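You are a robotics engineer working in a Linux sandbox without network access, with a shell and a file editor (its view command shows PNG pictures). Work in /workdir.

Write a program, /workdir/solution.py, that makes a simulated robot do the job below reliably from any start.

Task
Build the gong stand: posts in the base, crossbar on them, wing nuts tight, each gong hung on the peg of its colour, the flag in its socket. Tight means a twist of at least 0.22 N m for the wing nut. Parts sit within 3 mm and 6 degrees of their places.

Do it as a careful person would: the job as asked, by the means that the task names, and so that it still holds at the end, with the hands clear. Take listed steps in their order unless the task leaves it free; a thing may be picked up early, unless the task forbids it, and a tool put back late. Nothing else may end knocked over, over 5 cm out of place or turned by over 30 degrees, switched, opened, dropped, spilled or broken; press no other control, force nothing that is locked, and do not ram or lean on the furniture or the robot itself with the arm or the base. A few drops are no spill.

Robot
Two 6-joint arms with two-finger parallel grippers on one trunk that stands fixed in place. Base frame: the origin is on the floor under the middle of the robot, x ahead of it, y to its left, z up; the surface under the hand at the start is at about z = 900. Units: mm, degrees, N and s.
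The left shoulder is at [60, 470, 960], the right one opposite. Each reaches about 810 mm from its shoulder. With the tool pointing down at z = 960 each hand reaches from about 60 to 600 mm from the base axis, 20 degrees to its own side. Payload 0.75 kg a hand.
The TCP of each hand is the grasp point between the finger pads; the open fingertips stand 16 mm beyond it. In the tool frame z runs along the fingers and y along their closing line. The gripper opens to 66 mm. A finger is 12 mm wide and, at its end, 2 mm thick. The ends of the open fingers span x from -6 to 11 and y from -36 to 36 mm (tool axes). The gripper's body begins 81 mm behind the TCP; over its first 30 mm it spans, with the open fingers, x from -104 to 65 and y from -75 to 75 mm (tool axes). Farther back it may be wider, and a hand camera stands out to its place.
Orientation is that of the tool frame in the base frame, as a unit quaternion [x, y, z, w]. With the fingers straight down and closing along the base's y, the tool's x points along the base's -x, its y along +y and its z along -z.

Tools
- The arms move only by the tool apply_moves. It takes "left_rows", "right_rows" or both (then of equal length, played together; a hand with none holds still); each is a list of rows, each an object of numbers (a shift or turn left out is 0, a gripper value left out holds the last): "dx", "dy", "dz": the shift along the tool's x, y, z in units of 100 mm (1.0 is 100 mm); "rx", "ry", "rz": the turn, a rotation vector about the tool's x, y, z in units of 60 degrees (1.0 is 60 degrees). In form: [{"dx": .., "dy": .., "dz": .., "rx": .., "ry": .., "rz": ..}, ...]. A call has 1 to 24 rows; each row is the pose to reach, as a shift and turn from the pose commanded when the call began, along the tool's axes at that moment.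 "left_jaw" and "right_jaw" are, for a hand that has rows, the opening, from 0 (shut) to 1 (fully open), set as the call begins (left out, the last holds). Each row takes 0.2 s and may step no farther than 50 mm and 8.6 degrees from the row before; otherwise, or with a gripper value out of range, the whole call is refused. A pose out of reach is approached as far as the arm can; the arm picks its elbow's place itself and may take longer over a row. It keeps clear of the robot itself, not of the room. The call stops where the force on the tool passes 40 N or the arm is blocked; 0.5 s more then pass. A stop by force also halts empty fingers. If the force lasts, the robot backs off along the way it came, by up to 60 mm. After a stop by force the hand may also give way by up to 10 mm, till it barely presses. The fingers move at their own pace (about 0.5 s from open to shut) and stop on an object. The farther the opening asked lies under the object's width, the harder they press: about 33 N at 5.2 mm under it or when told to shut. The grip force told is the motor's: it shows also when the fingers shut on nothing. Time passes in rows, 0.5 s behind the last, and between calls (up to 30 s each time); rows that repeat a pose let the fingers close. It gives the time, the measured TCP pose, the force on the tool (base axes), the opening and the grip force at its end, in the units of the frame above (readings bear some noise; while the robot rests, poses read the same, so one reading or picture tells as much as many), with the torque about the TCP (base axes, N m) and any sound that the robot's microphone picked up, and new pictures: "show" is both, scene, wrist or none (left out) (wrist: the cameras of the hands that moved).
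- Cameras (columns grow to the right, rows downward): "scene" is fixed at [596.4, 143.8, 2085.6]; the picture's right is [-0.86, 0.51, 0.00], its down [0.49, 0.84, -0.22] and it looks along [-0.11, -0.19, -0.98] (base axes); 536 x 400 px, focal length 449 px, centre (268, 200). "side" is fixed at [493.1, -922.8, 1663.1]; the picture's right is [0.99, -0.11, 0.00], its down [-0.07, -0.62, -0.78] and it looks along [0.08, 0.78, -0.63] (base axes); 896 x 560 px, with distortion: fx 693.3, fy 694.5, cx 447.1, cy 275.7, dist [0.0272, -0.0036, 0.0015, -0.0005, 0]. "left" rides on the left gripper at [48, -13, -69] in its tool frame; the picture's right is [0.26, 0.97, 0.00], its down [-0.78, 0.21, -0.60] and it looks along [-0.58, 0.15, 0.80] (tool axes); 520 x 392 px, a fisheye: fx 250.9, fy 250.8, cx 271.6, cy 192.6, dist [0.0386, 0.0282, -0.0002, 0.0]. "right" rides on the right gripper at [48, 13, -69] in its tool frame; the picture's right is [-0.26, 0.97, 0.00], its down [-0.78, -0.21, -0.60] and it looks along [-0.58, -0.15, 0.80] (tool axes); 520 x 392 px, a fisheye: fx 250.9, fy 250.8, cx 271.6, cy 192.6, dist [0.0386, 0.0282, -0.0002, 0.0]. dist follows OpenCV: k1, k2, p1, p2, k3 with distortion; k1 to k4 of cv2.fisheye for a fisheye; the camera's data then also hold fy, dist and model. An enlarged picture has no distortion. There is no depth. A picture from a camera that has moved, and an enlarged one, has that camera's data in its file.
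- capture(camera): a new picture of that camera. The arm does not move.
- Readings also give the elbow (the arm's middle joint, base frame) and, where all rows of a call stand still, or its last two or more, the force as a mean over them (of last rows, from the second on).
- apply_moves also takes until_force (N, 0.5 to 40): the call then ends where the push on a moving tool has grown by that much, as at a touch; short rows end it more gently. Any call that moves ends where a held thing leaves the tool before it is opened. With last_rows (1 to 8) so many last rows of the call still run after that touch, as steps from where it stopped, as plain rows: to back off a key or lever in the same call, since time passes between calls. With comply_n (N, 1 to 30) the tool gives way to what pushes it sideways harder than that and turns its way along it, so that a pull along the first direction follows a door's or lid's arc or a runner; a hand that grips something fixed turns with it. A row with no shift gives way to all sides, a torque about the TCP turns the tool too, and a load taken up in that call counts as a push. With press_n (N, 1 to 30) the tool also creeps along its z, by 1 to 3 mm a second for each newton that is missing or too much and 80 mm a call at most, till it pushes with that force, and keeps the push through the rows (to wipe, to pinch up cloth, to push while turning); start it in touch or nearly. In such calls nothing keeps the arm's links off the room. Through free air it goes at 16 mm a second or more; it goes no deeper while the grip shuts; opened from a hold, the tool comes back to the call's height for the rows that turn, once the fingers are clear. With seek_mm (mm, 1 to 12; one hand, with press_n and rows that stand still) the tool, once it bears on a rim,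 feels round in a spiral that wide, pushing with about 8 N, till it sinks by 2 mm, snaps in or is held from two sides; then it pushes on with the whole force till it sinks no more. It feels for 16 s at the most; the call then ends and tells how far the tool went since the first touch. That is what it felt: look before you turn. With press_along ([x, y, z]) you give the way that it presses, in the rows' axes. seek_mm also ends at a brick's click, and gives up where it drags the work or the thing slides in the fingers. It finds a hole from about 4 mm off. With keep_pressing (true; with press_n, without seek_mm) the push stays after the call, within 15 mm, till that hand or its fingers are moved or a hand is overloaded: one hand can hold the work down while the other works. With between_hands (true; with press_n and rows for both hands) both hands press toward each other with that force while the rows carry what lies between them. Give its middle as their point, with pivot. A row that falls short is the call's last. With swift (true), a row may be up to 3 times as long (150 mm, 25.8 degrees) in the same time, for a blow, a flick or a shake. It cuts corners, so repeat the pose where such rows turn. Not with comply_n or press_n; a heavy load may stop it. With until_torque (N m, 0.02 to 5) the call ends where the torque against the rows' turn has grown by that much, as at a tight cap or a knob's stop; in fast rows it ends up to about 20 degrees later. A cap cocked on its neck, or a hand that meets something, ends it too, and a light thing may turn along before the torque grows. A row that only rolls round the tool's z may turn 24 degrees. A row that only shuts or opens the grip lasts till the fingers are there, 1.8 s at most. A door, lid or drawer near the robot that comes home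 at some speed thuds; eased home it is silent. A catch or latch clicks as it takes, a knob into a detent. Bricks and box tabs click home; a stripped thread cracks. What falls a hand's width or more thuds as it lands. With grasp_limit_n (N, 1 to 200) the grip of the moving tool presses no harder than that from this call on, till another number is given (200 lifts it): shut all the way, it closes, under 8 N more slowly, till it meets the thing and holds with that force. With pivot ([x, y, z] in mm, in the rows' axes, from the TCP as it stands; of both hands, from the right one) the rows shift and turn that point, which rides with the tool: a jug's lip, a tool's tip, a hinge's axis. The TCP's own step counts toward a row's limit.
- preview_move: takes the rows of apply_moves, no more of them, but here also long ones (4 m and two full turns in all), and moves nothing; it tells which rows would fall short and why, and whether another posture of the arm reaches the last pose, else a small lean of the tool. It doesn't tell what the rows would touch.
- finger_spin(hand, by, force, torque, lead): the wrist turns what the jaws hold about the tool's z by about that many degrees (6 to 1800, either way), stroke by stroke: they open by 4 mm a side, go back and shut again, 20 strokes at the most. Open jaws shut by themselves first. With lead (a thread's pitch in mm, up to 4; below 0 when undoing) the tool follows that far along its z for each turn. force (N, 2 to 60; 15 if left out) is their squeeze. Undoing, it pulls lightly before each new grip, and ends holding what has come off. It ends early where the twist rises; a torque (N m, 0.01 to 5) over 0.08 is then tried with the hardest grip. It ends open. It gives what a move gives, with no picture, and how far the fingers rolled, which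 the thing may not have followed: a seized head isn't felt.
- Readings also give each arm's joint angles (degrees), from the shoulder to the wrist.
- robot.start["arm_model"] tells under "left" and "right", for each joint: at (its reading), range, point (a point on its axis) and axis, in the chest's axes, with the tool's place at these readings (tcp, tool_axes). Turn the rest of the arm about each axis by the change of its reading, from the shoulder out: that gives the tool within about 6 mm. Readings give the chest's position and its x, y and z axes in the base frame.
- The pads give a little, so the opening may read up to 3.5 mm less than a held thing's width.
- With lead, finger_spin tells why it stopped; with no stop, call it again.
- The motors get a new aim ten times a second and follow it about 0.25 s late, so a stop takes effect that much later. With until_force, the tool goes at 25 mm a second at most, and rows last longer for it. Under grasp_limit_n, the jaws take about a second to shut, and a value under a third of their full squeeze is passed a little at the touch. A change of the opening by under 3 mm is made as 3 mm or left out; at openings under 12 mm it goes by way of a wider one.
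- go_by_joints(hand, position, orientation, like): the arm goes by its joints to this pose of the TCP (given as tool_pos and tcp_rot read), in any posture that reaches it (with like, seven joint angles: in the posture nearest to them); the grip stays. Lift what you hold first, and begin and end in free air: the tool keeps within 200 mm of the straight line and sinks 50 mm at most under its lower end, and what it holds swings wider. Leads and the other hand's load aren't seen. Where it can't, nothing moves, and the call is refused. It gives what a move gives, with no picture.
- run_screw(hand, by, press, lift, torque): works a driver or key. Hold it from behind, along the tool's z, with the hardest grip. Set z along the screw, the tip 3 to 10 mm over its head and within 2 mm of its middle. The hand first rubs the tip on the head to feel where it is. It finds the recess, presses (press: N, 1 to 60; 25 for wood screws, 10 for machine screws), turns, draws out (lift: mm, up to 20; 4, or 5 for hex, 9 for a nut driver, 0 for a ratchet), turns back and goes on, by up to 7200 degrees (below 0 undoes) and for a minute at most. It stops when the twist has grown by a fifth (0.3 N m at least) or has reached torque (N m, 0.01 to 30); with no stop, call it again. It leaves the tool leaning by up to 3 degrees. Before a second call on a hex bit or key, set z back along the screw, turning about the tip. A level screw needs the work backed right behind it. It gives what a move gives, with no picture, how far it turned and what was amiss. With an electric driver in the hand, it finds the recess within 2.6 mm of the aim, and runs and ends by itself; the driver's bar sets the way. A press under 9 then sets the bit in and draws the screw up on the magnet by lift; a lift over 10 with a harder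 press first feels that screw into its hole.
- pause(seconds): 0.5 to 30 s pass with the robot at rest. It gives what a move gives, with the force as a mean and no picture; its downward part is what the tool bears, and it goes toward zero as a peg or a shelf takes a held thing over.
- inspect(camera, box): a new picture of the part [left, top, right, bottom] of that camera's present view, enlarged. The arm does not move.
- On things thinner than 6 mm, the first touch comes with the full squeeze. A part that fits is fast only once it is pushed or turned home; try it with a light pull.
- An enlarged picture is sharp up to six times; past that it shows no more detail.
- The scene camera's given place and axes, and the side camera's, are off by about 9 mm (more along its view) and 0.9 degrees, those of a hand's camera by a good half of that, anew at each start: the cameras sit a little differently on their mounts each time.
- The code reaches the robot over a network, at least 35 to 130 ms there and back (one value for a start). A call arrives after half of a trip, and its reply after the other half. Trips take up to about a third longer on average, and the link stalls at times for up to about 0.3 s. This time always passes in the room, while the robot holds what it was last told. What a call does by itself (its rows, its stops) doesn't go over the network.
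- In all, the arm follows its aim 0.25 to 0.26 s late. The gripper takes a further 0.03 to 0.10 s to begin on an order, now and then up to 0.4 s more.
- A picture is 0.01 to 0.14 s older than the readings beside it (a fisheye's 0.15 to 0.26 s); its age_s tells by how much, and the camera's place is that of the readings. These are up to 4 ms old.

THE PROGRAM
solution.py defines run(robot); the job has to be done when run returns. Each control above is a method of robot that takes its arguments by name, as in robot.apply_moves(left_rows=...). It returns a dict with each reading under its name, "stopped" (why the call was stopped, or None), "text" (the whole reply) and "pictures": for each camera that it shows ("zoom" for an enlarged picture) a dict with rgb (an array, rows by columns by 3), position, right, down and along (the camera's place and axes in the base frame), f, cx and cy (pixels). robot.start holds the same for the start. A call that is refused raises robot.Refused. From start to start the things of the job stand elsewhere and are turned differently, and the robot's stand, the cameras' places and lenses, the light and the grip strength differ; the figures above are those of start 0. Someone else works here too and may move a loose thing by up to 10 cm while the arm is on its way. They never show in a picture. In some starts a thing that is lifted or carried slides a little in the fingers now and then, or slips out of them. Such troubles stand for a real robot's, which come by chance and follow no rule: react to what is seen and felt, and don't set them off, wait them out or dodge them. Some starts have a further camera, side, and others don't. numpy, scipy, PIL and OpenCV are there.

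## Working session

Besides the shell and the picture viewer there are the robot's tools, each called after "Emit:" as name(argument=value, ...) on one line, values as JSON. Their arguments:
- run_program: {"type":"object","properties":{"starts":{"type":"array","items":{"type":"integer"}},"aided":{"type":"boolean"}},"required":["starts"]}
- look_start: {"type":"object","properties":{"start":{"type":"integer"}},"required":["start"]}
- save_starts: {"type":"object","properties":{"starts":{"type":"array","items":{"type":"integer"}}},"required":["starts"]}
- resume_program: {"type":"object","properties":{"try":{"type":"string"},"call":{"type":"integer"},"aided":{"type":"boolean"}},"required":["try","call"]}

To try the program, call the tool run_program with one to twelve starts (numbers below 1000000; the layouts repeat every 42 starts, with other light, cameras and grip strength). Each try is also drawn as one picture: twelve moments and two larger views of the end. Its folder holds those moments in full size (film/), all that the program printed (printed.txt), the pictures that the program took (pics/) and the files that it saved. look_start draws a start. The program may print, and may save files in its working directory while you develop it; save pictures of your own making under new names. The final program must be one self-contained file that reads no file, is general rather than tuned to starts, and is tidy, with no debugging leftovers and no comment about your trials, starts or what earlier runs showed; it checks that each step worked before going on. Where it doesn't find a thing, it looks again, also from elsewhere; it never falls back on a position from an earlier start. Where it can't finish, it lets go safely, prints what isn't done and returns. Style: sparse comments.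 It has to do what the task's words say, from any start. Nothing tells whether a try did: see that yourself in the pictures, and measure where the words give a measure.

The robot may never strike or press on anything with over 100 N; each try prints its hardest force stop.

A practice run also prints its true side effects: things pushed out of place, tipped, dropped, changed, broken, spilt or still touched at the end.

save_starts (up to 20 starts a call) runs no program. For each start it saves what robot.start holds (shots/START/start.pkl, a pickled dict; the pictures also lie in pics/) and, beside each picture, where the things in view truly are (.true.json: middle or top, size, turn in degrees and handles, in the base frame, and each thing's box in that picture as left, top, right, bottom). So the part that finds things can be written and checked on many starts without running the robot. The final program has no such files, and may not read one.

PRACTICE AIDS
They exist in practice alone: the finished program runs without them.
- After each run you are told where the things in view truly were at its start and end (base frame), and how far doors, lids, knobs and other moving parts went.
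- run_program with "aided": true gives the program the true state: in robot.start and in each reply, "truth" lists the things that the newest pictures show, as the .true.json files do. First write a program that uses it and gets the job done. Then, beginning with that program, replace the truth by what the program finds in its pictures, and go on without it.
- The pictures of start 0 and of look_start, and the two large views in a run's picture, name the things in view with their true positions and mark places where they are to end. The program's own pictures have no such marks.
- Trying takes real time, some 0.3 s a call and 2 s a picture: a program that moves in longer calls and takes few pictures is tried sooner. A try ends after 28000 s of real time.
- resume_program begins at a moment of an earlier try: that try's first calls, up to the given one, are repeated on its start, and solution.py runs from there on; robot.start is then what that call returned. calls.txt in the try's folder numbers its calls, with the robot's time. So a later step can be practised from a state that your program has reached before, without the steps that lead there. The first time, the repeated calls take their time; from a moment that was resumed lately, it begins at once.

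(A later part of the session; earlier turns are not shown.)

Emit:
run_program(starts=[308,309,310,311,312,313,314,315])

```text
start 308: the program ran to its end; ended at 263 s after 107 calls; force stops 0; side effects: none; picture: runs/056_start308/film.png
truly, at the start (base frame, mm): gong stand base middle [563.0, 13.0, 917.0], turned -90.0 degrees; square post middle [530.0, -212.0, 974.0], turned -80.0 degrees; square post middle [539.0, -262.0, 974.0], turned -80.0 degrees; white gong middle [470.0, 316.0, 942.0], turned -98.0 degrees; yellow gong middle [538.0, 249.0, 940.0], turned -98.0 degrees; orange gong middle [553.0, 364.0, 938.0], turned -98.0 degrees; red gong middle [478.0, 374.0, 936.0], turned -98.0 degrees; green gong middle [545.0, 306.0, 935.0], turned -98.0 degrees; blue gong middle [462.0, 259.0, 933.0], turned -98.0 degrees; crossbar middle [448.0, 30.0, 914.0], turned 77.0 degrees; wind flag middle [550.0, -327.0, 942.0], turned -80.0 degrees; wing nut middle [625.0, -390.0, 908.0], turned 161.0 degrees; wing nut middle [430.0, -355.0, 908.0], turned -162.0 degrees; empty rifle magazine middle [675.0, 685.0, 927.0], turned -78.0 degrees
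truly, at the end (base frame, mm): gong stand base middle [563.0, 13.0, 917.0], turned -90.0 degrees; square post middle [530.0, -212.0, 974.0], turned -80.0 degrees; square post middle [539.0, -262.0, 974.0], turned -80.0 degrees; white gong middle [470.0, 316.0, 942.0], turned -98.0 degrees; yellow gong middle [538.0, 249.0, 940.0], turned -98.0 degrees; orange gong middle [553.0, 364.0, 938.0], turned -98.0 degrees; red gong middle [478.0, 374.0, 936.0], turned -98.0 degrees; green gong middle [545.0, 306.0, 935.0], turned -98.0 degrees; blue gong middle [462.0, 259.0, 933.0], turned -98.0 degrees; crossbar middle [448.0, 30.0, 914.0], turned 77.0 degrees; wind flag middle [550.0, -327.0, 942.0], turned -80.0 degrees; wing nut middle [625.0, -390.0, 908.0], turned 161.0 degrees; wing nut middle [430.0, -355.0, 908.0], turned -162.0 degrees; slotted gong holder middle [508.0, 311.0, 908.0], turned -98.0 degrees; hex key middle [675.0, 580.0, 902.0], turned -70.0 degrees
Gave up: the wing nut is nowhere to be seen.
Not done: a post in the base, a post in the base, the crossbar on the posts, a wing nut on its stud, a wing nut on its stud, a wing nut tight, a wing nut tight, the blue gong on its peg, the white gong on its peg, the red gong on its peg, the yellow gong on its peg, the green gong on its peg, the orange gong on its peg, the flag in its socket.

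start 309: the program ran to its end; ended at 1726 s after 1005 calls; force stops 0; side effects: none; picture: runs/056_start309/film.png
truly, at the start (base frame, mm): gong stand base middle [454.0, -10.0, 917.0], turned -92.0 degrees; square post middle [435.0, -242.0, 974.0], turned -95.0 degrees; square post middle [431.0, -292.0, 974.0], turned -95.0 degrees; white gong middle [387.0, 340.0, 942.0], turned -110.0 degrees; yellow gong middle [440.0, 260.0, 940.0], turned -110.0 degrees; orange gong middle [478.0, 369.0, 938.0], turned -110.0 degrees; red gong middle [407.0, 395.0, 936.0], turned -110.0 degrees; green gong middle [459.0, 315.0, 935.0], turned -110.0 degrees; blue gong middle [368.0, 286.0, 933.0], turned -110.0 degrees; crossbar middle [352.0, 10.0, 914.0], turned -90.0 degrees; wind flag middle [425.0, -358.0, 942.0], turned -95.0 degrees; wing nut middle [302.0, -38.0, 908.0], turned 90.0 degrees; wing nut middle [328.0, -187.0, 908.0], turned -75.0 degrees; slotted gong holder middle [423.0, 328.0, 908.0], turned -110.0 degrees; post holder middle [431.0, -292.0, 912.0], turned -95.0 degrees; wax tin lid middle [575.0, -120.0, 919.0], turned -90.0 degrees
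truly, at the end (base frame, mm): gong stand base middle [453.0, -10.0, 917.0], turned -92.0 degrees; square post middle [459.0, 125.0, 977.0], turned -5.0 degrees; square post middle [448.0, -145.0, 977.0], turned -95.0 degrees; white gong middle [434.0, 93.0, 1003.0], turned -92.0 degrees; yellow gong middle [431.0, 46.0, 1005.0], turned -92.0 degrees; orange gong middle [430.0, 3.0, 1007.0], turned -92.0 degrees; red gong middle [429.0, -37.0, 1009.0], turned -92.0 degrees; green gong middle [427.0, -75.0, 1011.0], turned -93.0 degrees; blue gong middle [425.0, -112.0, 1012.0], turned 87.0 degrees; crossbar middle [441.0, -9.0, 1034.0], turned -92.0 degrees; wind flag middle [453.0, -25.0, 1071.0], turned -92.0 degrees; wing nut middle [458.0, 125.0, 1045.0], turned 65.0 degrees; wing nut middle [448.0, -145.0, 1045.0], turned 174.0 degrees; slotted gong holder middle [421.0, 328.0, 908.0], turned -109.0 degrees; hex key middle [575.0, 580.0, 902.0], turned -70.0 degrees; post holder middle [429.0, -294.0, 912.0], turned -94.0 degrees
truly, parts that move: top store unit drawer slides from 0 (shut) to 475 (open) mm: 0 at the start, 0 to 0 on the way, 0 at the end; kitchen scale tare button slides from 0 (shut) to 2 (open) mm: -0 at the start, -0 to -0 on the way, -0 at the end
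The gong stand is built.

start 310: the program ran to its end; ended at 1656 s after 1027 calls; force stops 0; side effects: none; picture: runs/056_start310/film.png
truly, at the start (base frame, mm): gong stand base middle [527.0, 22.0, 917.0], turned -92.0 degrees; square post middle [539.0, -247.0, 974.0], turned -83.0 degrees; square post middle [545.0, -297.0, 974.0], turned -83.0 degrees; white gong middle [431.0, 332.0, 942.0], turned -91.0 degrees; yellow gong middle [506.0, 273.0, 940.0], turned -91.0 degrees; orange gong middle [508.0, 389.0, 938.0], turned -91.0 degrees; red gong middle [432.0, 390.0, 936.0], turned -91.0 degrees; green gong middle [507.0, 331.0, 935.0], turned -91.0 degrees; blue gong middle [430.0, 274.0, 933.0], turned -91.0 degrees; crossbar middle [417.0, 33.0, 914.0], turned -94.0 degrees; wind flag middle [552.0, -363.0, 942.0], turned -83.0 degrees; wing nut middle [357.0, -161.0, 908.0], turned 84.0 degrees; wing nut middle [459.0, -197.0, 908.0], turned -56.0 degrees; slotted gong holder middle [469.0, 332.0, 908.0], turned -91.0 degrees; rifle scope middle [675.0, 142.0, 929.0], turned -88.0 degrees; post holder middle [545.0, -297.0, 912.0], turned -83.0 degrees
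truly, at the end (base frame, mm): gong stand base middle [501.0, 21.0, 917.0], turned -96.0 degrees; square post middle [515.0, 156.0, 977.0], turned -8.0 degrees; square post middle [486.0, -113.0, 977.0], turned 172.0 degrees; white gong middle [487.0, 126.0, 1003.0], turned -96.0 degrees; yellow gong middle [483.0, 79.0, 1005.0], turned -96.0 degrees; orange gong middle [477.0, 36.0, 1007.0], turned -96.0 degrees; red gong middle [473.0, -4.0, 1009.0], turned -97.0 degrees; green gong middle [469.0, -41.0, 1011.0], turned -96.0 degrees; blue gong middle [466.0, -78.0, 1012.0], turned -95.0 degrees; crossbar middle [487.0, 23.0, 1034.0], turned -96.0 degrees; wind flag middle [515.0, 28.0, 1071.0], turned 24.0 degrees; wing nut middle [515.0, 156.0, 1045.0], turned 62.0 degrees; wing nut middle [486.0, -113.0, 1045.0], turned 62.0 degrees; slotted gong holder middle [469.0, 332.0, 908.0], turned -90.0 degrees; hex key middle [625.0, 580.0, 902.0], turned -70.0 degrees; empty rifle magazine middle [625.0, 685.0, 927.0], turned -78.0 degrees
The gong stand is built.

start 311: the program ran to its end; ended at 1774 s after 1026 calls; force stops 0; side effects: none; picture: runs/056_start311/film.png
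truly, at the start (base frame, mm): gong stand base middle [530.0, -99.0, 917.0], turned -89.0 degrees; square post middle [524.0, -315.0, 974.0], turned -79.0 degrees; square post middle [533.0, -364.0, 974.0], turned -79.0 degrees; white gong middle [435.0, 207.0, 942.0], turned -105.0 degrees; yellow gong middle [494.0, 131.0, 940.0], turned -105.0 degrees; orange gong middle [523.0, 244.0, 938.0], turned -105.0 degrees; red gong middle [450.0, 263.0, 936.0], turned -105.0 degrees; green gong middle [509.0, 188.0, 935.0], turned -105.0 degrees; blue gong middle [420.0, 151.0, 933.0], turned -105.0 degrees; crossbar middle [424.0, -134.0, 914.0], turned -88.0 degrees; wind flag middle [546.0, -429.0, 942.0], turned -79.0 degrees; wing nut middle [348.0, -148.0, 908.0], turned 111.0 degrees; wing nut middle [406.0, -408.0, 908.0], turned -29.0 degrees; empty rifle magazine middle [625.0, 585.0, 927.0], turned -78.0 degrees; post holder middle [533.0, -364.0, 912.0], turned -79.0 degrees; wax tin lid middle [625.0, -220.0, 919.0], turned -90.0 degrees
truly, at the end (base frame, mm): gong stand base middle [471.0, -79.0, 917.0], turned -70.0 degrees; square post middle [423.0, 48.0, 977.0], turned -72.0 degrees; square post middle [518.0, -205.0, 977.0], turned 18.0 degrees; white gong middle [412.0, 9.0, 1003.0], turned -70.0 degrees; yellow gong middle [428.0, -36.0, 1005.0], turned 110.0 degrees; orange gong middle [444.0, -76.0, 1007.0], turned 110.0 degrees; red gong middle [457.0, -113.0, 1009.0], turned 110.0 degrees; green gong middle [472.0, -148.0, 1011.0], turned 110.0 degrees; blue gong middle [484.0, -183.0, 1012.0], turned 110.0 degrees; crossbar middle [458.0, -83.0, 1034.0], turned -69.0 degrees; wind flag middle [476.0, -93.0, 1071.0], turned -70.0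 degrees; wing nut middle [423.0, 48.0, 1045.0], turned 107.0 degrees; wing nut middle [518.0, -205.0, 1045.0], turned 159.0 degrees; post holder middle [531.0, -365.0, 912.0], turned -79.0 degrees; empty rifle magazine middle [625.0, 585.0, 927.0], turned -78.0 degrees; hex key middle [625.0, 480.0, 902.0], turned -70.0 degrees
truly, parts that move: top store unit drawer slides from 0 (shut) to 475 (open) mm: 0 at the start, 0 to 0 on the way, 0 at the end; kitchen scale tare button slides from 0 (shut) to 2 (open) mm: -0 at the start, -0 to -0 on the way, -0 at the end
The gong stand is built.

start 312: the program ran to its end; ended at 1761 s after 1012 calls; force stops 0; side effects: none; picture: runs/056_start312/film.png
truly, at the start (base frame, mm): gong stand base middle [476.0, -17.0, 917.0], turned 89.0 degrees; square post middle [415.0, -225.0, 974.0], turned -75.0 degrees; square post middle [428.0, -274.0, 974.0], turned -75.0 degrees; white gong middle [354.0, 288.0, 942.0], turned -86.0 degrees; yellow gong middle [434.0, 236.0, 940.0], turned -86.0 degrees; orange gong middle [426.0, 351.0, 938.0], turned -86.0 degrees; red gong middle [350.0, 346.0, 936.0], turned -86.0 degrees; green gong middle [430.0, 294.0, 935.0], turned -86.0 degrees; blue gong middle [358.0, 230.0, 933.0], turned -86.0 degrees; crossbar middle [355.0, 2.0, 914.0], turned -76.0 degrees; wind flag middle [445.0, -338.0, 942.0], turned -76.0 degrees; wing nut middle [293.0, -349.0, 908.0], turned -88.0 degrees; wing nut middle [317.0, -195.0, 908.0], turned 78.0 degrees; slotted gong holder middle [392.0, 291.0, 908.0], turned -86.0 degrees; post holder middle [428.0, -274.0, 912.0], turned -75.0 degrees; wax tin lid middle [575.0, -120.0, 919.0], turned -90.0 degrees
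truly, at the end (base frame, mm): gong stand base middle [477.0, -18.0, 917.0], turned 89.0 degrees; square post middle [478.0, 118.0, 977.0], turned -3.0 degrees; square post middle [475.0, -153.0, 977.0], turned 178.0 degrees; white gong middle [453.0, 85.0, 1003.0], turned -90.0 degrees; yellow gong middle [452.0, 38.0, 1005.0], turned -90.0 degrees; orange gong middle [452.0, -5.0, 1007.0], turned -90.0 degrees; red gong middle [453.0, -45.0, 1009.0], turned -91.0 degrees; green gong middle [452.0, -83.0, 1011.0], turned -91.0 degrees; blue gong middle [451.0, -120.0, 1012.0], turned 89.0 degrees; crossbar middle [463.0, -17.0, 1034.0], turned -90.0 degrees; wind flag middle [476.0, -35.0, 1070.0], turned -90.0 degrees; wing nut middle [475.0, -153.0, 1045.0], turned 133.0 degrees; wing nut middle [478.0, 118.0, 1045.0], turned 86.0 degrees; hex key middle [575.0, 580.0, 902.0], turned -70.0 degrees; slotted gong holder middle [392.0, 291.0, 908.0], turned -86.0 degrees; empty rifle magazine middle [575.0, 685.0, 927.0], turned -78.0 degrees
truly, parts that move: top store unit drawer slides from 0 (shut) to 475 (open) mm: 0 at the start, 0 to 0 on the way, 0 at the end
The gong stand is built.

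start 313: the program ran to its end; ended at 1905 s after 1090 calls; force stops 0; side effects: none; picture: runs/056_start313/film.png
truly, at the start (base frame, mm): gong stand base middle [521.0, -100.0, 917.0], turned -86.0 degrees; square post middle [543.0, -328.0, 974.0], turned -111.0 degrees; square post middle [525.0, -375.0, 974.0], turned -111.0 degrees; white gong middle [439.0, 236.0, 942.0], turned -108.0 degrees; yellow gong middle [494.0, 158.0, 940.0], turned -108.0 degrees; orange gong middle [529.0, 268.0, 938.0], turned -108.0 degrees; red gong middle [457.0, 292.0, 936.0], turned -108.0 degrees; green gong middle [512.0, 213.0, 935.0], turned -108.0 degrees; blue gong middle [421.0, 181.0, 933.0], turned -108.0 degrees; crossbar middle [395.0, -83.0, 914.0], turned 97.0 degrees; wind flag middle [501.0, -437.0, 942.0], turned -111.0 degrees; wing nut middle [408.0, -422.0, 908.0], turned 128.0 degrees; wing nut middle [409.0, -339.0, 908.0], turned -27.0 degrees; empty rifle magazine middle [625.0, 585.0, 927.0], turned -78.0 degrees; hex key middle [625.0, 480.0, 902.0], turned -70.0 degrees; post holder middle [525.0, -375.0, 912.0], turned -111.0 degrees
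truly, at the end (base frame, mm): gong stand base middle [470.0, -87.0, 917.0], turned -69.0 degrees; square post middle [421.0, 39.0, 977.0], turned -71.0 degrees; square post middle [519.0, -212.0, 977.0], turned 19.0 degrees; white gong middle [410.0, 0.0, 1003.0], turned -68.0 degrees; yellow gong middle [427.0, -44.0, 1005.0], turned 111.0 degrees; orange gong middle [444.0, -84.0, 1007.0], turned -69.0 degrees; red gong middle [458.0, -121.0, 1009.0], turned 111.0 degrees; green gong middle [472.0, -156.0, 1011.0], turned 111.0 degrees; blue gong middle [484.0, -191.0, 1012.0], turned 111.0 degrees; crossbar middle [458.0, -91.0, 1034.0], turned -69.0 degrees; wind flag middle [476.0, -100.0, 1071.0], turned -68.0 degrees; wing nut middle [518.0, -212.0, 1045.0], turned 159.0 degrees; wing nut middle [420.0, 39.0, 1045.0], turned 108.0 degrees; post holder middle [525.0, -376.0, 912.0], turned -111.0 degrees; empty rifle magazine middle [625.0, 585.0, 927.0], turned -78.0 degrees; hex key middle [625.0, 480.0, 902.0], turned -70.0 degrees
truly, parts that move: top store unit drawer slides from 0 (shut) to 475 (open) mm: 0 at the start, 0 to 0 on the way, 0 at the end
The gong stand is built.

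start 314: the program ran to its end; ended at 1927 s after 1074 calls; force stops 0; side effects: none; picture: runs/056_start314/film.png
truly, at the start (base frame, mm): gong stand base middle [408.0, 18.0, 917.0], turned -98.0 degrees; square post middle [411.0, -261.0, 974.0], turned -100.0 degrees; square post middle [403.0, -311.0, 974.0], turned -100.0 degrees; white gong middle [359.0, 314.0, 942.0], turned -85.0 degrees; yellow gong middle [439.0, 263.0, 940.0], turned -85.0 degrees; orange gong middle [429.0, 378.0, 938.0], turned -85.0 degrees; red gong middle [354.0, 372.0, 936.0], turned -85.0 degrees; green gong middle [434.0, 320.0, 935.0], turned -85.0 degrees; blue gong middle [364.0, 256.0, 933.0], turned -85.0 degrees; crossbar middle [307.0, 56.0, 914.0], turned -91.0 degrees; wind flag middle [392.0, -376.0, 942.0], turned -100.0 degrees; wing nut middle [246.0, 13.0, 908.0], turned -110.0 degrees; wing nut middle [305.0, -351.0, 908.0], turned 27.0 degrees; slotted gong holder middle [396.0, 317.0, 908.0], turned -85.0 degrees; wax tin lid middle [525.0, -120.0, 919.0], turned -90.0 degrees; paste wax tin middle [525.0, -120.0, 910.0], turned -90.0 degrees
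truly, at the end (base frame, mm): gong stand base middle [408.0, 18.0, 917.0], turned -98.0 degrees; square post middle [426.0, 152.0, 977.0], turned -11.0 degrees; square post middle [390.0, -116.0, 977.0], turned -101.0 degrees; white gong middle [398.0, 123.0, 1003.0], turned -98.0 degrees; yellow gong middle [392.0, 76.0, 1005.0], turned 82.0 degrees; orange gong middle [386.0, 34.0, 1007.0], turned -98.0 degrees; red gong middle [381.0, -6.0, 1009.0], turned -98.0 degrees; green gong middle [376.0, -44.0, 1011.0], turned -98.0 degrees; blue gong middle [370.0, -80.0, 1012.0], turned 82.0 degrees; crossbar middle [395.0, 20.0, 1034.0], turned -98.0 degrees; wind flag middle [406.0, 3.0, 1071.0], turned -98.0 degrees; wing nut middle [426.0, 152.0, 1045.0], turned -123.0 degrees; wing nut middle [389.0, -116.0, 1045.0], turned 2.0 degrees; hex key middle [525.0, 580.0, 902.0], turned -70.0 degrees; empty rifle magazine middle [525.0, 685.0, 927.0], turned -78.0 degrees; post holder middle [400.0, -312.0, 912.0], turned -100.0 degrees
truly, parts that move: top store unit drawer slides from 0 (shut) to 475 (open) mm: 0 at the start, 0 to 0 on the way, 0 at the end
The gong stand is built.

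start 315: the program ran to its end; ended at 1585 s after 1003 calls; force stops 0; side effects: none; picture: runs/056_start315/film.png
truly, at the start (base frame, mm): gong stand base middle [475.0, 51.0, 917.0], turned -93.0 degrees; square post middle [497.0, -181.0, 974.0], turned -104.0 degrees; square post middle [485.0, -229.0, 974.0], turned -104.0 degrees; white gong middle [400.0, 325.0, 942.0], turned -87.0 degrees; yellow gong middle [479.0, 271.0, 940.0], turned -87.0 degrees; orange gong middle [472.0, 387.0, 938.0], turned -87.0 degrees; red gong middle [396.0, 383.0, 936.0], turned -87.0 degrees; green gong middle [475.0, 329.0, 935.0], turned -87.0 degrees; blue gong middle [403.0, 267.0, 933.0], turned -87.0 degrees; crossbar middle [379.0, 40.0, 914.0], turned -92.0 degrees; wind flag middle [468.0, -293.0, 942.0], turned -104.0 degrees; wing nut middle [308.0, -142.0, 908.0], turned -86.0 degrees; wing nut middle [394.0, -213.0, 908.0], turned 36.0 degrees; slotted gong holder middle [438.0, 327.0, 908.0], turned -87.0 degrees; post holder middle [485.0, -229.0, 912.0], turned -104.0 degrees; rifle scope middle [625.0, 192.0, 929.0], turned -88.0 degrees
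truly, at the end (base frame, mm): gong stand base middle [474.0, 50.0, 917.0], turned -93.0 degrees; square post middle [482.0, 185.0, 977.0], turned -6.0 degrees; square post middle [466.0, -85.0, 977.0], turned -96.0 degrees; white gong middle [456.0, 154.0, 1003.0], turned -94.0 degrees; yellow gong middle [453.0, 107.0, 1005.0], turned -93.0 degrees; orange gong middle [451.0, 64.0, 1007.0], turned -94.0 degrees; red gong middle [449.0, 24.0, 1009.0], turned -93.0 degrees; green gong middle [447.0, -14.0, 1011.0], turned -93.0 degrees; blue gong middle [444.0, -51.0, 1012.0], turned -93.0 degrees; crossbar middle [461.0, 51.0, 1034.0], turned -93.0 degrees; wind flag middle [473.0, 35.0, 1071.0], turned -94.0 degrees; wing nut middle [482.0, 185.0, 1045.0], turned 79.0 degrees; wing nut middle [466.0, -85.0, 1045.0], turned 71.0 degrees; slotted gong holder middle [438.0, 327.0, 908.0], turned -87.0 degrees; hex key middle [575.0, 630.0, 902.0], turned -70.0 degrees; empty rifle magazine middle [575.0, 735.0, 927.0], turned -78.0 degrees
The gong stand is built.
```

```bash
cd /workdir; cat src/s55_survey.py; cat src/s57_hunt.py
```

```text
# ---------------------------------------------------------------- finding things from above

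AREA = (150, 820), (-660, 600)


def top_view(world, camera):
    """The bench from straight above at a pixel to the millimetre, pieced together from enlarged pictures."""
    (x0, x1), (y0, y1) = AREA
    whole = world.picture(camera)
    x, y = np.meshgrid(np.arange(x0, x1), np.arange(y1, y0, -1))
    ground = np.dstack([x, y, np.full(x.shape, world.table)])
    uv = whole.pixels(ground)
    coarse, known = whole.sample(uv), whole.inside(uv, 0)
    total, weights = .01 * coarse, np.full(x.shape + (1,), .01, np.float32)
    size = np.array([whole.width, whole.height])
    tile = size * np.clip(whole.scale(ground.mean((0, 1))) * .85, 1 / 6, 1)
    low, high = uv[known].min(0), uv[known].max(0)
    corners = [np.linspace(a, max(a, b - t), int((b - a) / (.93 * t)) + 1) for a, b, t in zip(low, high, tile)]
    for corner in itertools.product(*corners) if camera == "scene" else ():
        corner = np.minimum(corner, size - tile - 1)
        if ((uv > corner) & (uv < corner + tile)).all(-1)[:, 50:-70].sum() < 2000:
            continue
        reply = world.robot.inspect(camera=camera, box=np.r_[corner, corner + tile].round(1).tolist())
        view = View(reply["pictures"]["zoom"], whole.T)
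        spot = view.pixels(ground)
        weight = np.clip(np.minimum(spot, (view.width, view.height) - spot - 1).min(-1), 0, 30)[..., None]
        fine, shown = view.sample(spot, view.rgb.astype(np.float32)), weight[..., 0] > 0
        total += weight * fine * np.median((coarse[shown] + 1) / (fine[shown] + 1), 0)
        weights += weight
    eye = whole.T[:3, 3]
    return View(dict(rgb=np.clip(total / weights, 1, 255) * known[..., None], f=eye[2] - world.table, position=eye,
                     cx=eye[0] - x0 + .5, cy=y1 - eye[1] + .5, right=X, down=-Y, along=-Z))


def disc(width):
    return cv2.getStructuringElement(cv2.MORPH_ELLIPSE, (width, width))


def painted(size, hulls):
    mask = np.zeros(size, np.uint8)
    for uv in hulls:
        cv2.fillConvexPoly(mask, cv2.convexHull(np.clip(uv, -5000, 5000).round().astype(np.int32)), 1)
    return mask


def tinted(image, colours):
    """How much nearer each pixel's hue is to one of the colours than to any other, or to wood."""
    hues, own = unit(image + 4), np.isin(COLOURS + ("wood",), colours)
    gaps = np.array([np.linalg.norm(hues - hue, axis=2) for hue in unit([*TINTS, WOOD])], np.float32)
    return np.clip(.5 + (gaps[~own].min(0) - gaps[own].min(0)) / .12, 0, 1)


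def strips(mask, step=8):
    """Rectangles (left, right, top, bottom) that cover a mask, closely on its left side."""
    found = []
    for top in range(0, len(mask), step):
        ends = np.flatnonzero(np.diff(np.r_[0, mask[top:top + step].any(0), 0]))
        for left, right in ends.reshape(-1, 2):
            rows = top + np.flatnonzero(mask[top:top + step, left:right].any(1))
            old = next((r for r in found if r[3] == rows[0] and abs(r[4] - left) < 3 and abs(r[1] - right) < 40), None)
            if old:
                old[:4] = min(old[0], left), max(old[1], right), old[2], rows[-1] + 1
            else:
                found.append([left, right, rows[0], rows[-1] + 1, left])
    return [r[:4] for r in found]


class Survey:
    """What stands out from the bench's own colour in a view from above."""

    def __init__(self, world, camera="scene"):
        self.world, self.camera, self.picture = world, camera, top_view(world, camera)
        self.mount, self.screens = inv(world.cameras[camera].W) @ self.picture.T, world.screens(camera)
        image = self.picture.image + 1
        steep = np.linalg.norm([cv2.Sobel(np.log(image + 20), cv2.CV_32F, *d, scale=1 / 8) for d in ((1, 0), (0, 1))],
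                               axis=0).max(2)
        grey = image.mean(2)
        plain = (cv2.blur(steep, (7, 7)) < .008) & (grey > .75 * np.percentile(grey[grey > 1.5], 90))
        v, u = np.indices(grey.shape, np.float32) / 500
        terms = np.dstack([u ** i * v ** j for i in range(3) for j in range(3 - i)])
        ratio = image / np.median(image[plain], 0)
        for slack in (.15, .1, .06):
            bare = plain & (np.abs(ratio - 1).max(2) < slack)
            few = bare[::5, ::5]
            ratio = image / np.maximum(terms @ np.linalg.lstsq(terms[::5, ::5][few], image[::5, ::5][few], None)[0], 30)
        self.ratio, self.steep, level = ratio, steep, ratio.mean(2)
        bare = cv2.morphologyEx(bare.astype(np.uint8), cv2.MORPH_OPEN, np.ones((21, 21)))
        self.bench = painted(grey.shape, [np.argwhere(bare)[:, ::-1]]) if bare.any() else bare
        self.paints = {"odd": self.oddness(ratio), "dark": (.65 - ratio.max(2)) / .15,
                       "wood": (ratio[..., 0] - ratio[..., 2]) / level / .2 - 1}
        self.fresh = self.change(world.first) if world.first and camera == "scene" else 1

    def change(self, earlier):
        """Counts in full what has changed since an earlier survey, and the rest in part."""
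        ahead = self.view.T[:3, 3] + 1000 * self.view.rays()
        old = earlier.view.sample(earlier.view.pixels(ahead), earlier.ratio.astype(np.float32))
        step = np.abs(cv2.blur(np.log((self.ratio + .2) / (old + .2)), (5, 5))).max(2)
        return np.clip(cv2.morphologyEx(step, cv2.MORPH_CLOSE, disc(11)) / .12, .35, 1)

    def oddness(self, ratio):
        level = ratio.mean(2)
        return np.max([np.abs(level - 1) / .2 - .9, np.ptp(ratio, axis=2) / level / .07 - .7, self.steep / .03 - .5], 0)

    @property
    def view(self):
        self.picture.T = self.world.cameras[self.camera].W @ self.mount
        return self.picture

    def ground(self, uv, height=0.0):
        """The spot on the bench under what a pixel shows at that height."""
        view, table = self.view, self.world.table
        eye, ray = view.T[:3, 3], view.T[:3, :3] @ np.r_[(uv - view.centre) / view.focal, 1]
        return np.r_[(eye + ray * (table + height - eye[2]) / ray[2])[:2], table]

    def covered(self, placed):
        return painted(self.bench.shape, [self.view.pixels(at(T, hull)) for shape, T in placed for hull in shape.hulls])

    def likeness(self, thing, others, unknown=.25, narrowest=11):
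        """How much each pixel looks like the thing, on the bench or on the base or a holder."""
        world = self.world
        like = np.where(cv2.dilate(self.covered(others), disc(5)) >= self.bench, unknown, self.paints[thing.kind.paint])
        for low in (world.base, world.gong_holder, world.post_holder) if thing.grips else ():
            plate, *raised = (self.view.pixels(at(low.W, hull)) for hull in low.kind.shape.hulls)
            above = painted(like.shape, raised) | self.covered([row for row in others if row[0] is not low.kind.shape])
            top = cv2.erode(painted(like.shape, [plate]), disc(9)) > cv2.dilate(above, disc(5))
            if low.found and top.any():
                odd = self.oddness(self.ratio / np.median(self.ratio[top], 0)).astype(np.float32) - .5
                like[top] = np.minimum(cv2.morphologyEx(odd, cv2.MORPH_OPEN, disc(narrowest)), .8)[top]
        return (np.clip(like, 0, 1) * self.fresh).astype(np.float32)

    def clues(self, thing, last, tried):
        """Where something new of the thing's colour and shape shows, and where it fell; the likeliest first."""
        world, kind = self.world, thing.kind
        hue = np.maximum(tinted(100 * self.ratio, kind.colours), .4 * (self.camera == "scene"))
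        like = cv2.morphologyEx(self.likeness(thing, self.screens, 0, 3) ** 2 * hue, cv2.MORPH_OPEN, np.ones((3, 3)))
        mass = cv2.GaussianBlur(like, (0, 0), 4) + cv2.GaussianBlur(like, (0, 0), 12)
        worth = np.minimum(mass, .7) + cv2.dilate(cv2.morphologyEx(like, cv2.MORPH_OPEN, disc(13)), disc(17))
        spots = [(-.2, world.landing(last + 10 * Z, np.r_[last[:2], world.table], 12))]
        blobs, pixels = cv2.connectedComponents(np.uint8(mass > .2))[1], np.indices(like.shape)[::-1]
        for v, u in np.argwhere((mass >= cv2.dilate(mass, disc(int(kind.size) | 1))) & (mass > .2)):
            blob = (blobs == blobs[v, u]) & (np.hypot(pixels[0] - u, pixels[1] - v) < .7 * kind.size)
            uv = np.average(pixels[:, blob], 1, like[blob] ** 2 + 1e-6)
            spot = world.landing(self.ground(uv, 170) + 170 * Z, self.ground(uv), 12)
            spots.append((norm((spot - last)[:2]) / 800 + .3 * world.cluttered(spot) - worth[v, u] / 2, spot))
        clues = []
        for rank, spot in sorted(spots, key=COST):
            if len(clues) < 8 and rank < .2 and self.view.inside(self.view.pixels(spot), 10) and all(
                    norm(spot - old) > 22 for old in tried + [clue.spot for _, clue in clues]):
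                clue = Clue(self.view, kind, spot, self.screens)
                clues.append((rank - clue.promise(), clue))
        return [clue for _, clue in sorted(clues, key=COST)]

    def patches(self, thing, others, last):
        """Spots where the thing's silhouette matches, the likeliest first, each with the resting poses that do so."""
        kind = thing.kind
        cell, step = int(np.clip(kind.size / 60, 2, 4)), int(np.clip(900 / kind.size, 3, 15))
        like = cv2.resize(self.likeness(thing, others), None, fx=1 / cell, fy=1 / cell, interpolation=cv2.INTER_AREA)
        poses, half = [pose(R=rot(Z, a)) @ rest for rest in kind.rests for a in range(0, 360, step)], kind.size / 2 + 16
        scores = []
        for T in poses:
            body = painted(2 * [2 * int(half / cell) + 1],
                           [at(T, hull)[:, :2] * (1, -1) / cell + int(half / cell) for hull in kind.shape.hulls])
            rim = cv2.dilate(body, disc(2 * (13 // cell) + 1)) - cv2.dilate(body, disc(2 * (4 // cell) + 1))
            score = cv2.filter2D(like, -1, body / body.sum() - rim / rim.sum(), borderType=cv2.BORDER_REPLICATE)
            scores.append(score.astype(np.float16))
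        scores = np.array(scores)
        best, found = scores.max(0).astype(np.float32), []
        for v, u in np.argwhere((best >= cv2.dilate(best, disc(19))) & (best > max(.2, .4 * best.max()))):
            near = scores[:, max(v - 2, 0):v + 3, max(u - 2, 0):u + 3].reshape(len(poses), -1).max(1)
            spot = self.ground((np.array([u, v]) + .5) * cell - .5, 6)
            far = 0 if last is None else norm((spot - last)[:2])
            rows = [(near[k], shifted(poses[k], spot)) for k in np.argsort(-near)[:int(3000 / kind.size) + 10]]
            found.append((far / 1500 + .15 * self.world.cluttered(spot) - best[v, u], rows))
        return [rows for _, rows in sorted(found, key=COST)[:int(1000 / kind.size) + 1]], step

    def guesses(self, thing, body, others, last):
        """Poses of the thing with the quality of their edges' fit, the best first."""
        (patches, step), kind, found = self.patches(thing, others, last), thing.kind, []
        shifts = box_points(*2 * [range(-10, 11, 2)], [0], [0], [0], [-step / 3, 0, step / 3])
        props = self.world.props()
        twins = [self.view.pixels(other.centre) for other in self.world.things if other.found and other.kind is kind]
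        for rows in patches:
            if found and max(map(COST, found)) > .55:
                break
            eye, spot = self.view.T[:3, 3], at(rows[0][1], kind.centre)
            around = spot + box_points(*2 * [np.linspace(-.5, .5, 9) * (kind.size + 30)], [0])
            screens = [(shape, T) for shape, T in others if shape.hides(at(inv(T), eye), at(inv(T), around), 5).any()]
            marked = []
            for score, W in rows:
                pivot = at(W, kind.centre)
                if kind.grips:
                    raised = [shifted(W, up * (eye - pivot) / (eye - pivot)[2]) for up in (0, 8, 16, 24)]
                    W = raised[np.argmax(kind.cloud.gaps(raised, props) > -3.5)]
                line = Outline(self.view, [(shape, W @ T) for shape, T in body], screens, pivot)
                if line.weight.sum() > 14:
                    marks = line.scores(shifts, 2)
                    marked.append((-marks.max() - score / 3, twist(shifts[marks.argmax()], pivot) @ W))
            distinct = []
            for _, W in sorted(marked, key=COST):
                if len(distinct) < 3 and all(np.abs(untwist(W @ inv(V), V[:3, 3])).max() > 12 for V in distinct):
                    distinct.append(W)
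            for W in distinct:
                pivot, tilt = at(W, kind.centre), 6 if kind.grips else 1
                fit = Fit(self.view, [(shape, W @ T) for shape, T in body],
                          np.diag([3, 3, 6, tilt, tilt, 4]) ** 2, pivot, screens)
                W = twist(fit.d, pivot) @ W
                overlap = max(-2 - kind.cloud.gaps(W, props)[0], 0)
                if all(norm(self.view.pixels(at(W, kind.centre)) - twin) > 13 for twin in twins):
                    found.append((fit.quality - 1.5 / max(fit.support, 1) - overlap / 10, W))
        return sorted(found, key=COST, reverse=True)

    def find(self, thing, last=None):
        """Looks for a thing with all that rides on it, and believes it where a closer picture agrees."""
        world, before = self.world, thing.W
        riders = [other for other in world.things if other.found and other.rides_on(thing) and other is not thing]
        body = [(other.kind.shape, inv(before) @ other.W) for other in [thing] + riders]
        for other in [thing] + riders:
            other.found = False
        guesses = self.guesses(thing, body, world.screens(self.camera), last)
        for rider in riders:
            rider.found = True
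        for W in [W for quality, W in guesses[:4] if quality >= .3]:
            centre, tilt = at(W, thing.kind.centre), 10 if thing.grips else 1
            if not thing.grips and W[:3, 0] @ before[:3, 0] < 0:
                W = W @ pose(R=rot(Z, 180))
            thing.put(W, (2, 2, 6, tilt, tilt, 2), world.cameras[self.camera], pose(centre))
            thing.attach(None)
            world.lay(thing)
            if world.look(self.camera, [thing], slacks=[(1, 1)])[0]:
                thing.found = True
                return True
        thing.T, thing.parent = before, None
        return False

    def match_colours(self, patches):
        """The colour of each of six patches, given as solids, no colour twice."""
        seen = [self.ratio[painted(self.bench.shape, [self.view.pixels(points)]) > 0] for points in patches]
        hues = unit(TINTS)
        misses = [np.percentile(np.linalg.norm(unit(pixels)[:, None] - hues, axis=2), 20, axis=0) for pixels in seen]
        return [COLOURS[k] for k in linear_sum_assignment(np.square(misses))[1]]

    def outline(self):
        rim = cv2.convexHull(cv2.findNonZero(self.bench))[:, 0]
        return half_spaces(np.array([self.ground(uv)[:2] for uv in rim]))

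    def clutter(self):
        """Boxes round all else on the bench, in storeys that stay within its silhouette; what is broad may be tall."""
        world, view = self.world, self.view
        own, bench = cv2.dilate(self.covered(world.screens(self.camera)), disc(25)), cv2.erode(self.bench, disc(9))
        odd = ((self.paints["odd"] > .6) & (own == 0) & (bench > 0)).astype(np.uint8)
        odd = cv2.morphologyEx(cv2.morphologyEx(odd, cv2.MORPH_CLOSE, disc(9)), cv2.MORPH_OPEN, disc(5))
        broad = cv2.dilate(cv2.erode(odd | 1 - bench, disc(91)) & cv2.dilate(self.bench, disc(31)), disc(99))
        maybe, boxes, floors = odd | own | 1 - bench, [], (0, 25, 62, 110, 170)
        for low, high in zip(floors, floors[1:]):
            zoom = view.focal[0] / (view.focal[0] - low)
            lift = np.c_[zoom * np.eye(2), (1 - zoom) * view.centre]
            odd = odd & cv2.warpAffine(maybe, lift, odd.shape[::-1], flags=cv2.WARP_INVERSE_MAP, borderValue=1)
            for left, right, top, bottom in strips(odd if high < 100 else cv2.dilate(odd & broad, disc(int(high / 9)))):
                a, b = self.ground((left, bottom)), self.ground((right, top))
                boxes.append(box((a[0], b[0]), (a[1], b[1]), (world.table, world.table + high)))
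        return boxes
# ---------------------------------------------------------------- finding a thing that has fallen any way up

SIGHTS = unit(RNG.normal(size=(400, 3)))


@functools.lru_cache(None)
def outlines(kind, count=48):
    """For each line of sight, evenly spread edge samples (point from the centre, tangent) and the outline's length."""
    samples, lengths = [], []
    for way in SIGHTS:
        eye = kind.centre + 300 * way
        rows = kind.shape.seen_from(eye)
        rows = rows[~kind.shape.hides(eye, rows[:, :3])]
        run = np.cumsum(rows[:, 6] * np.linalg.norm(np.cross(rows[:, 3:6], way), axis=1))
        even = np.searchsorted(run, (np.arange(count) + .5) / count * run[-1])
        samples.append(rows[even, :6] - np.r_[kind.centre, 0 * Z])
        lengths.append(run[-1])
    return np.array(samples), np.array(lengths)


def ways_up(kind, count):
    """Turns of a thing: those in which it can rest on the level, and so many at random."""
    resting = [R @ T[:3, :3] for T in kind.rests for R in turns(2, np.arange(0, 360, 4))]
    return np.r_[resting, Rotation.from_quat(RNG.normal(size=(count, 4))).as_matrix()]


class Clue:
    """The edges in a picture that may be those of a kind of thing near a spot."""

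    RANGE = 26

    def __init__(self, view, kind, spot, screens):
        self.whole, self.kind, self.spot, self.screens = view.part(spot, kind.size / 2 + 40), kind, spot, screens
        self.view = view = copy.copy(self.whole.shrunk(max(round(view.scale(spot)), 1)))
        view.maps, eye = {}, view.T[:3, 3]
        known = np.zeros((view.height, view.width), np.uint8)
        known[tuple(Outline(view, screens, [], spot).uv.round().astype(int).T[::-1])] = 1
        hue = cv2.dilate(tinted(view.image, kind.colours), disc(5))
        weight = (.3 + .7 * hue) * (1 - .6 * cv2.dilate(known, disc(5)))
        view.maps[0] = (view.edge_maps(0) * weight).astype(np.uint8)
        near = eye + view.rays() * (norm(spot - eye) - 30)
        self.hidden = np.any([shape.hides(at(inv(T), eye), at(inv(T), near.reshape(-1, 3)))
                              for shape, T in screens], 0).reshape(known.shape)

    def scores(self, turned, slack):
        """How well the thing's edges match for each turn of it and each shift in the picture."""
        view, (samples, lengths), pad = self.view, outlines(self.kind), 2 * self.RANGE + 1
        evidence = np.where(self.hidden, 0, view.edge_maps(slack)[16:].astype(np.int16) - 80)
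        evidence = np.pad(evidence, ((0, 0), (pad, pad), (pad, pad)))
        windows = np.lib.stride_tricks.sliding_window_view(evidence, (pad, pad), (1, 2))[..., ::2, ::2]
        k = ((view.T[:3, 3] - self.spot) @ turned @ SIGHTS.T).argmax(1)
        points, tangents = (samples[k, :, part] @ turned.swapaxes(1, 2) for part in (slice(3), slice(3, 6)))
        uv = view.pixels(self.spot + points)
        run = view.pixels(self.spot + points + tangents) - uv
        way = np.round(np.arctan2(run[..., 0], -run[..., 1]) * 8 / np.pi).astype(int) % 8
        u, v = np.clip(uv.round().astype(int) + self.RANGE + 1, 0, np.subtract(windows.shape[2:0:-1], 1)).T
        return sum(windows[row] for row in zip(way.T, v, u)) * np.sqrt(lengths[k], dtype=np.float32)[:, None, None]

    def promise(self):
        """How well the thing fits this picture alone, from 0 to 1."""
        best = self.scores(ways_up(self.kind, 1200), 2)[:, 8:-8, 8:-8].max()
        return best / (48 * 175 * np.sqrt(outlines(self.kind)[1].mean()))

    def cells(self, shifts):
        moved = (self.view.pixels(self.spot + shifts) - self.view.pixels(self.spot) + self.RANGE) / 2
        return tuple(np.clip(moved.round().astype(int), 0, self.RANGE).T[::-1])


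def likely_poses(clues):
    """Poses, out of all ways up, in which a thing's edges match in all the pictures at once."""
    kind, spot = clues[0].kind, clues[0].spot
    shifts = box_points(*2 * [np.arange(-24, 25, 2)], np.arange(-14, 21, 2))
    turned = ways_up(kind, 7000)
    for slack, kept in ((3, 40), (2, 8)):
        scores = [clue.scores(turned, slack) for clue in clues]
        order = np.argsort(-sum(s.max((1, 2)) for s in scores))[:400]
        total = sum(s[order][(slice(None), *clue.cells(shifts))] for s, clue in zip(scores, clues))
        best = []
        for i in np.argsort(-total.max(1)):
            W = pose(spot + shifts[total[i].argmax()], turned[order[i]]) @ pose(-kind.centre)
            body = at(W, kind.points[::5])
            if len(best) < kept and all(kind.apart(body, V) > 3 for V in best):
                best.append(W)
        jitter = Rotation.from_rotvec(RNG.normal(size=(len(best), 50, 3)).reshape(-1, 3) * 7 / kind.size).as_matrix()
        turned = jitter @ np.repeat(np.array(best)[:, :3, :3], 50, 0)
    return best


def agreement(clues, W):
    """Fits a pose to each picture in turn; gives how well it then matches them all, and the pose."""
    kind, info, fits = clues[0].kind, np.diag(np.repeat((2.5, 6), 3) ** -2), []
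    for clue in 2 * clues:
        pivot = at(W, kind.centre)
        fit = Fit(clue.whole, [(kind.shape, W)], np.linalg.inv(info) + np.eye(6), pivot, clue.screens)
        rows = fit.measurement(clue.whole)[0]
        W, info = twist(fit.d, pivot) @ W, info + rows.T @ rows
        fits.append(fit)
    support, sought = np.sum([(f.support, f.support / max(f.quality, .01)) for f in fits[len(clues):]], 0)
    return support / (sought + 15), W


def best_pose(clues, table):
    """The pose that fits best, also tried end for end and upside down, and how well it does."""
    def rated(W):
        quality, W = agreement(clues, W)
        return quality + min(at(W, kind.points)[:, 2].min() - table + 3, 0) / 30, W

    kind = clues[0].kind
    best, body = max(map(rated, likely_poses(clues)), key=COST), kind.boxes[0][0]
    return max(best, *(rated(best[1] @ body @ pose(R=rot(axis, 180)) @ inv(body)) for axis in (X, Y, Z)), key=COST)
```

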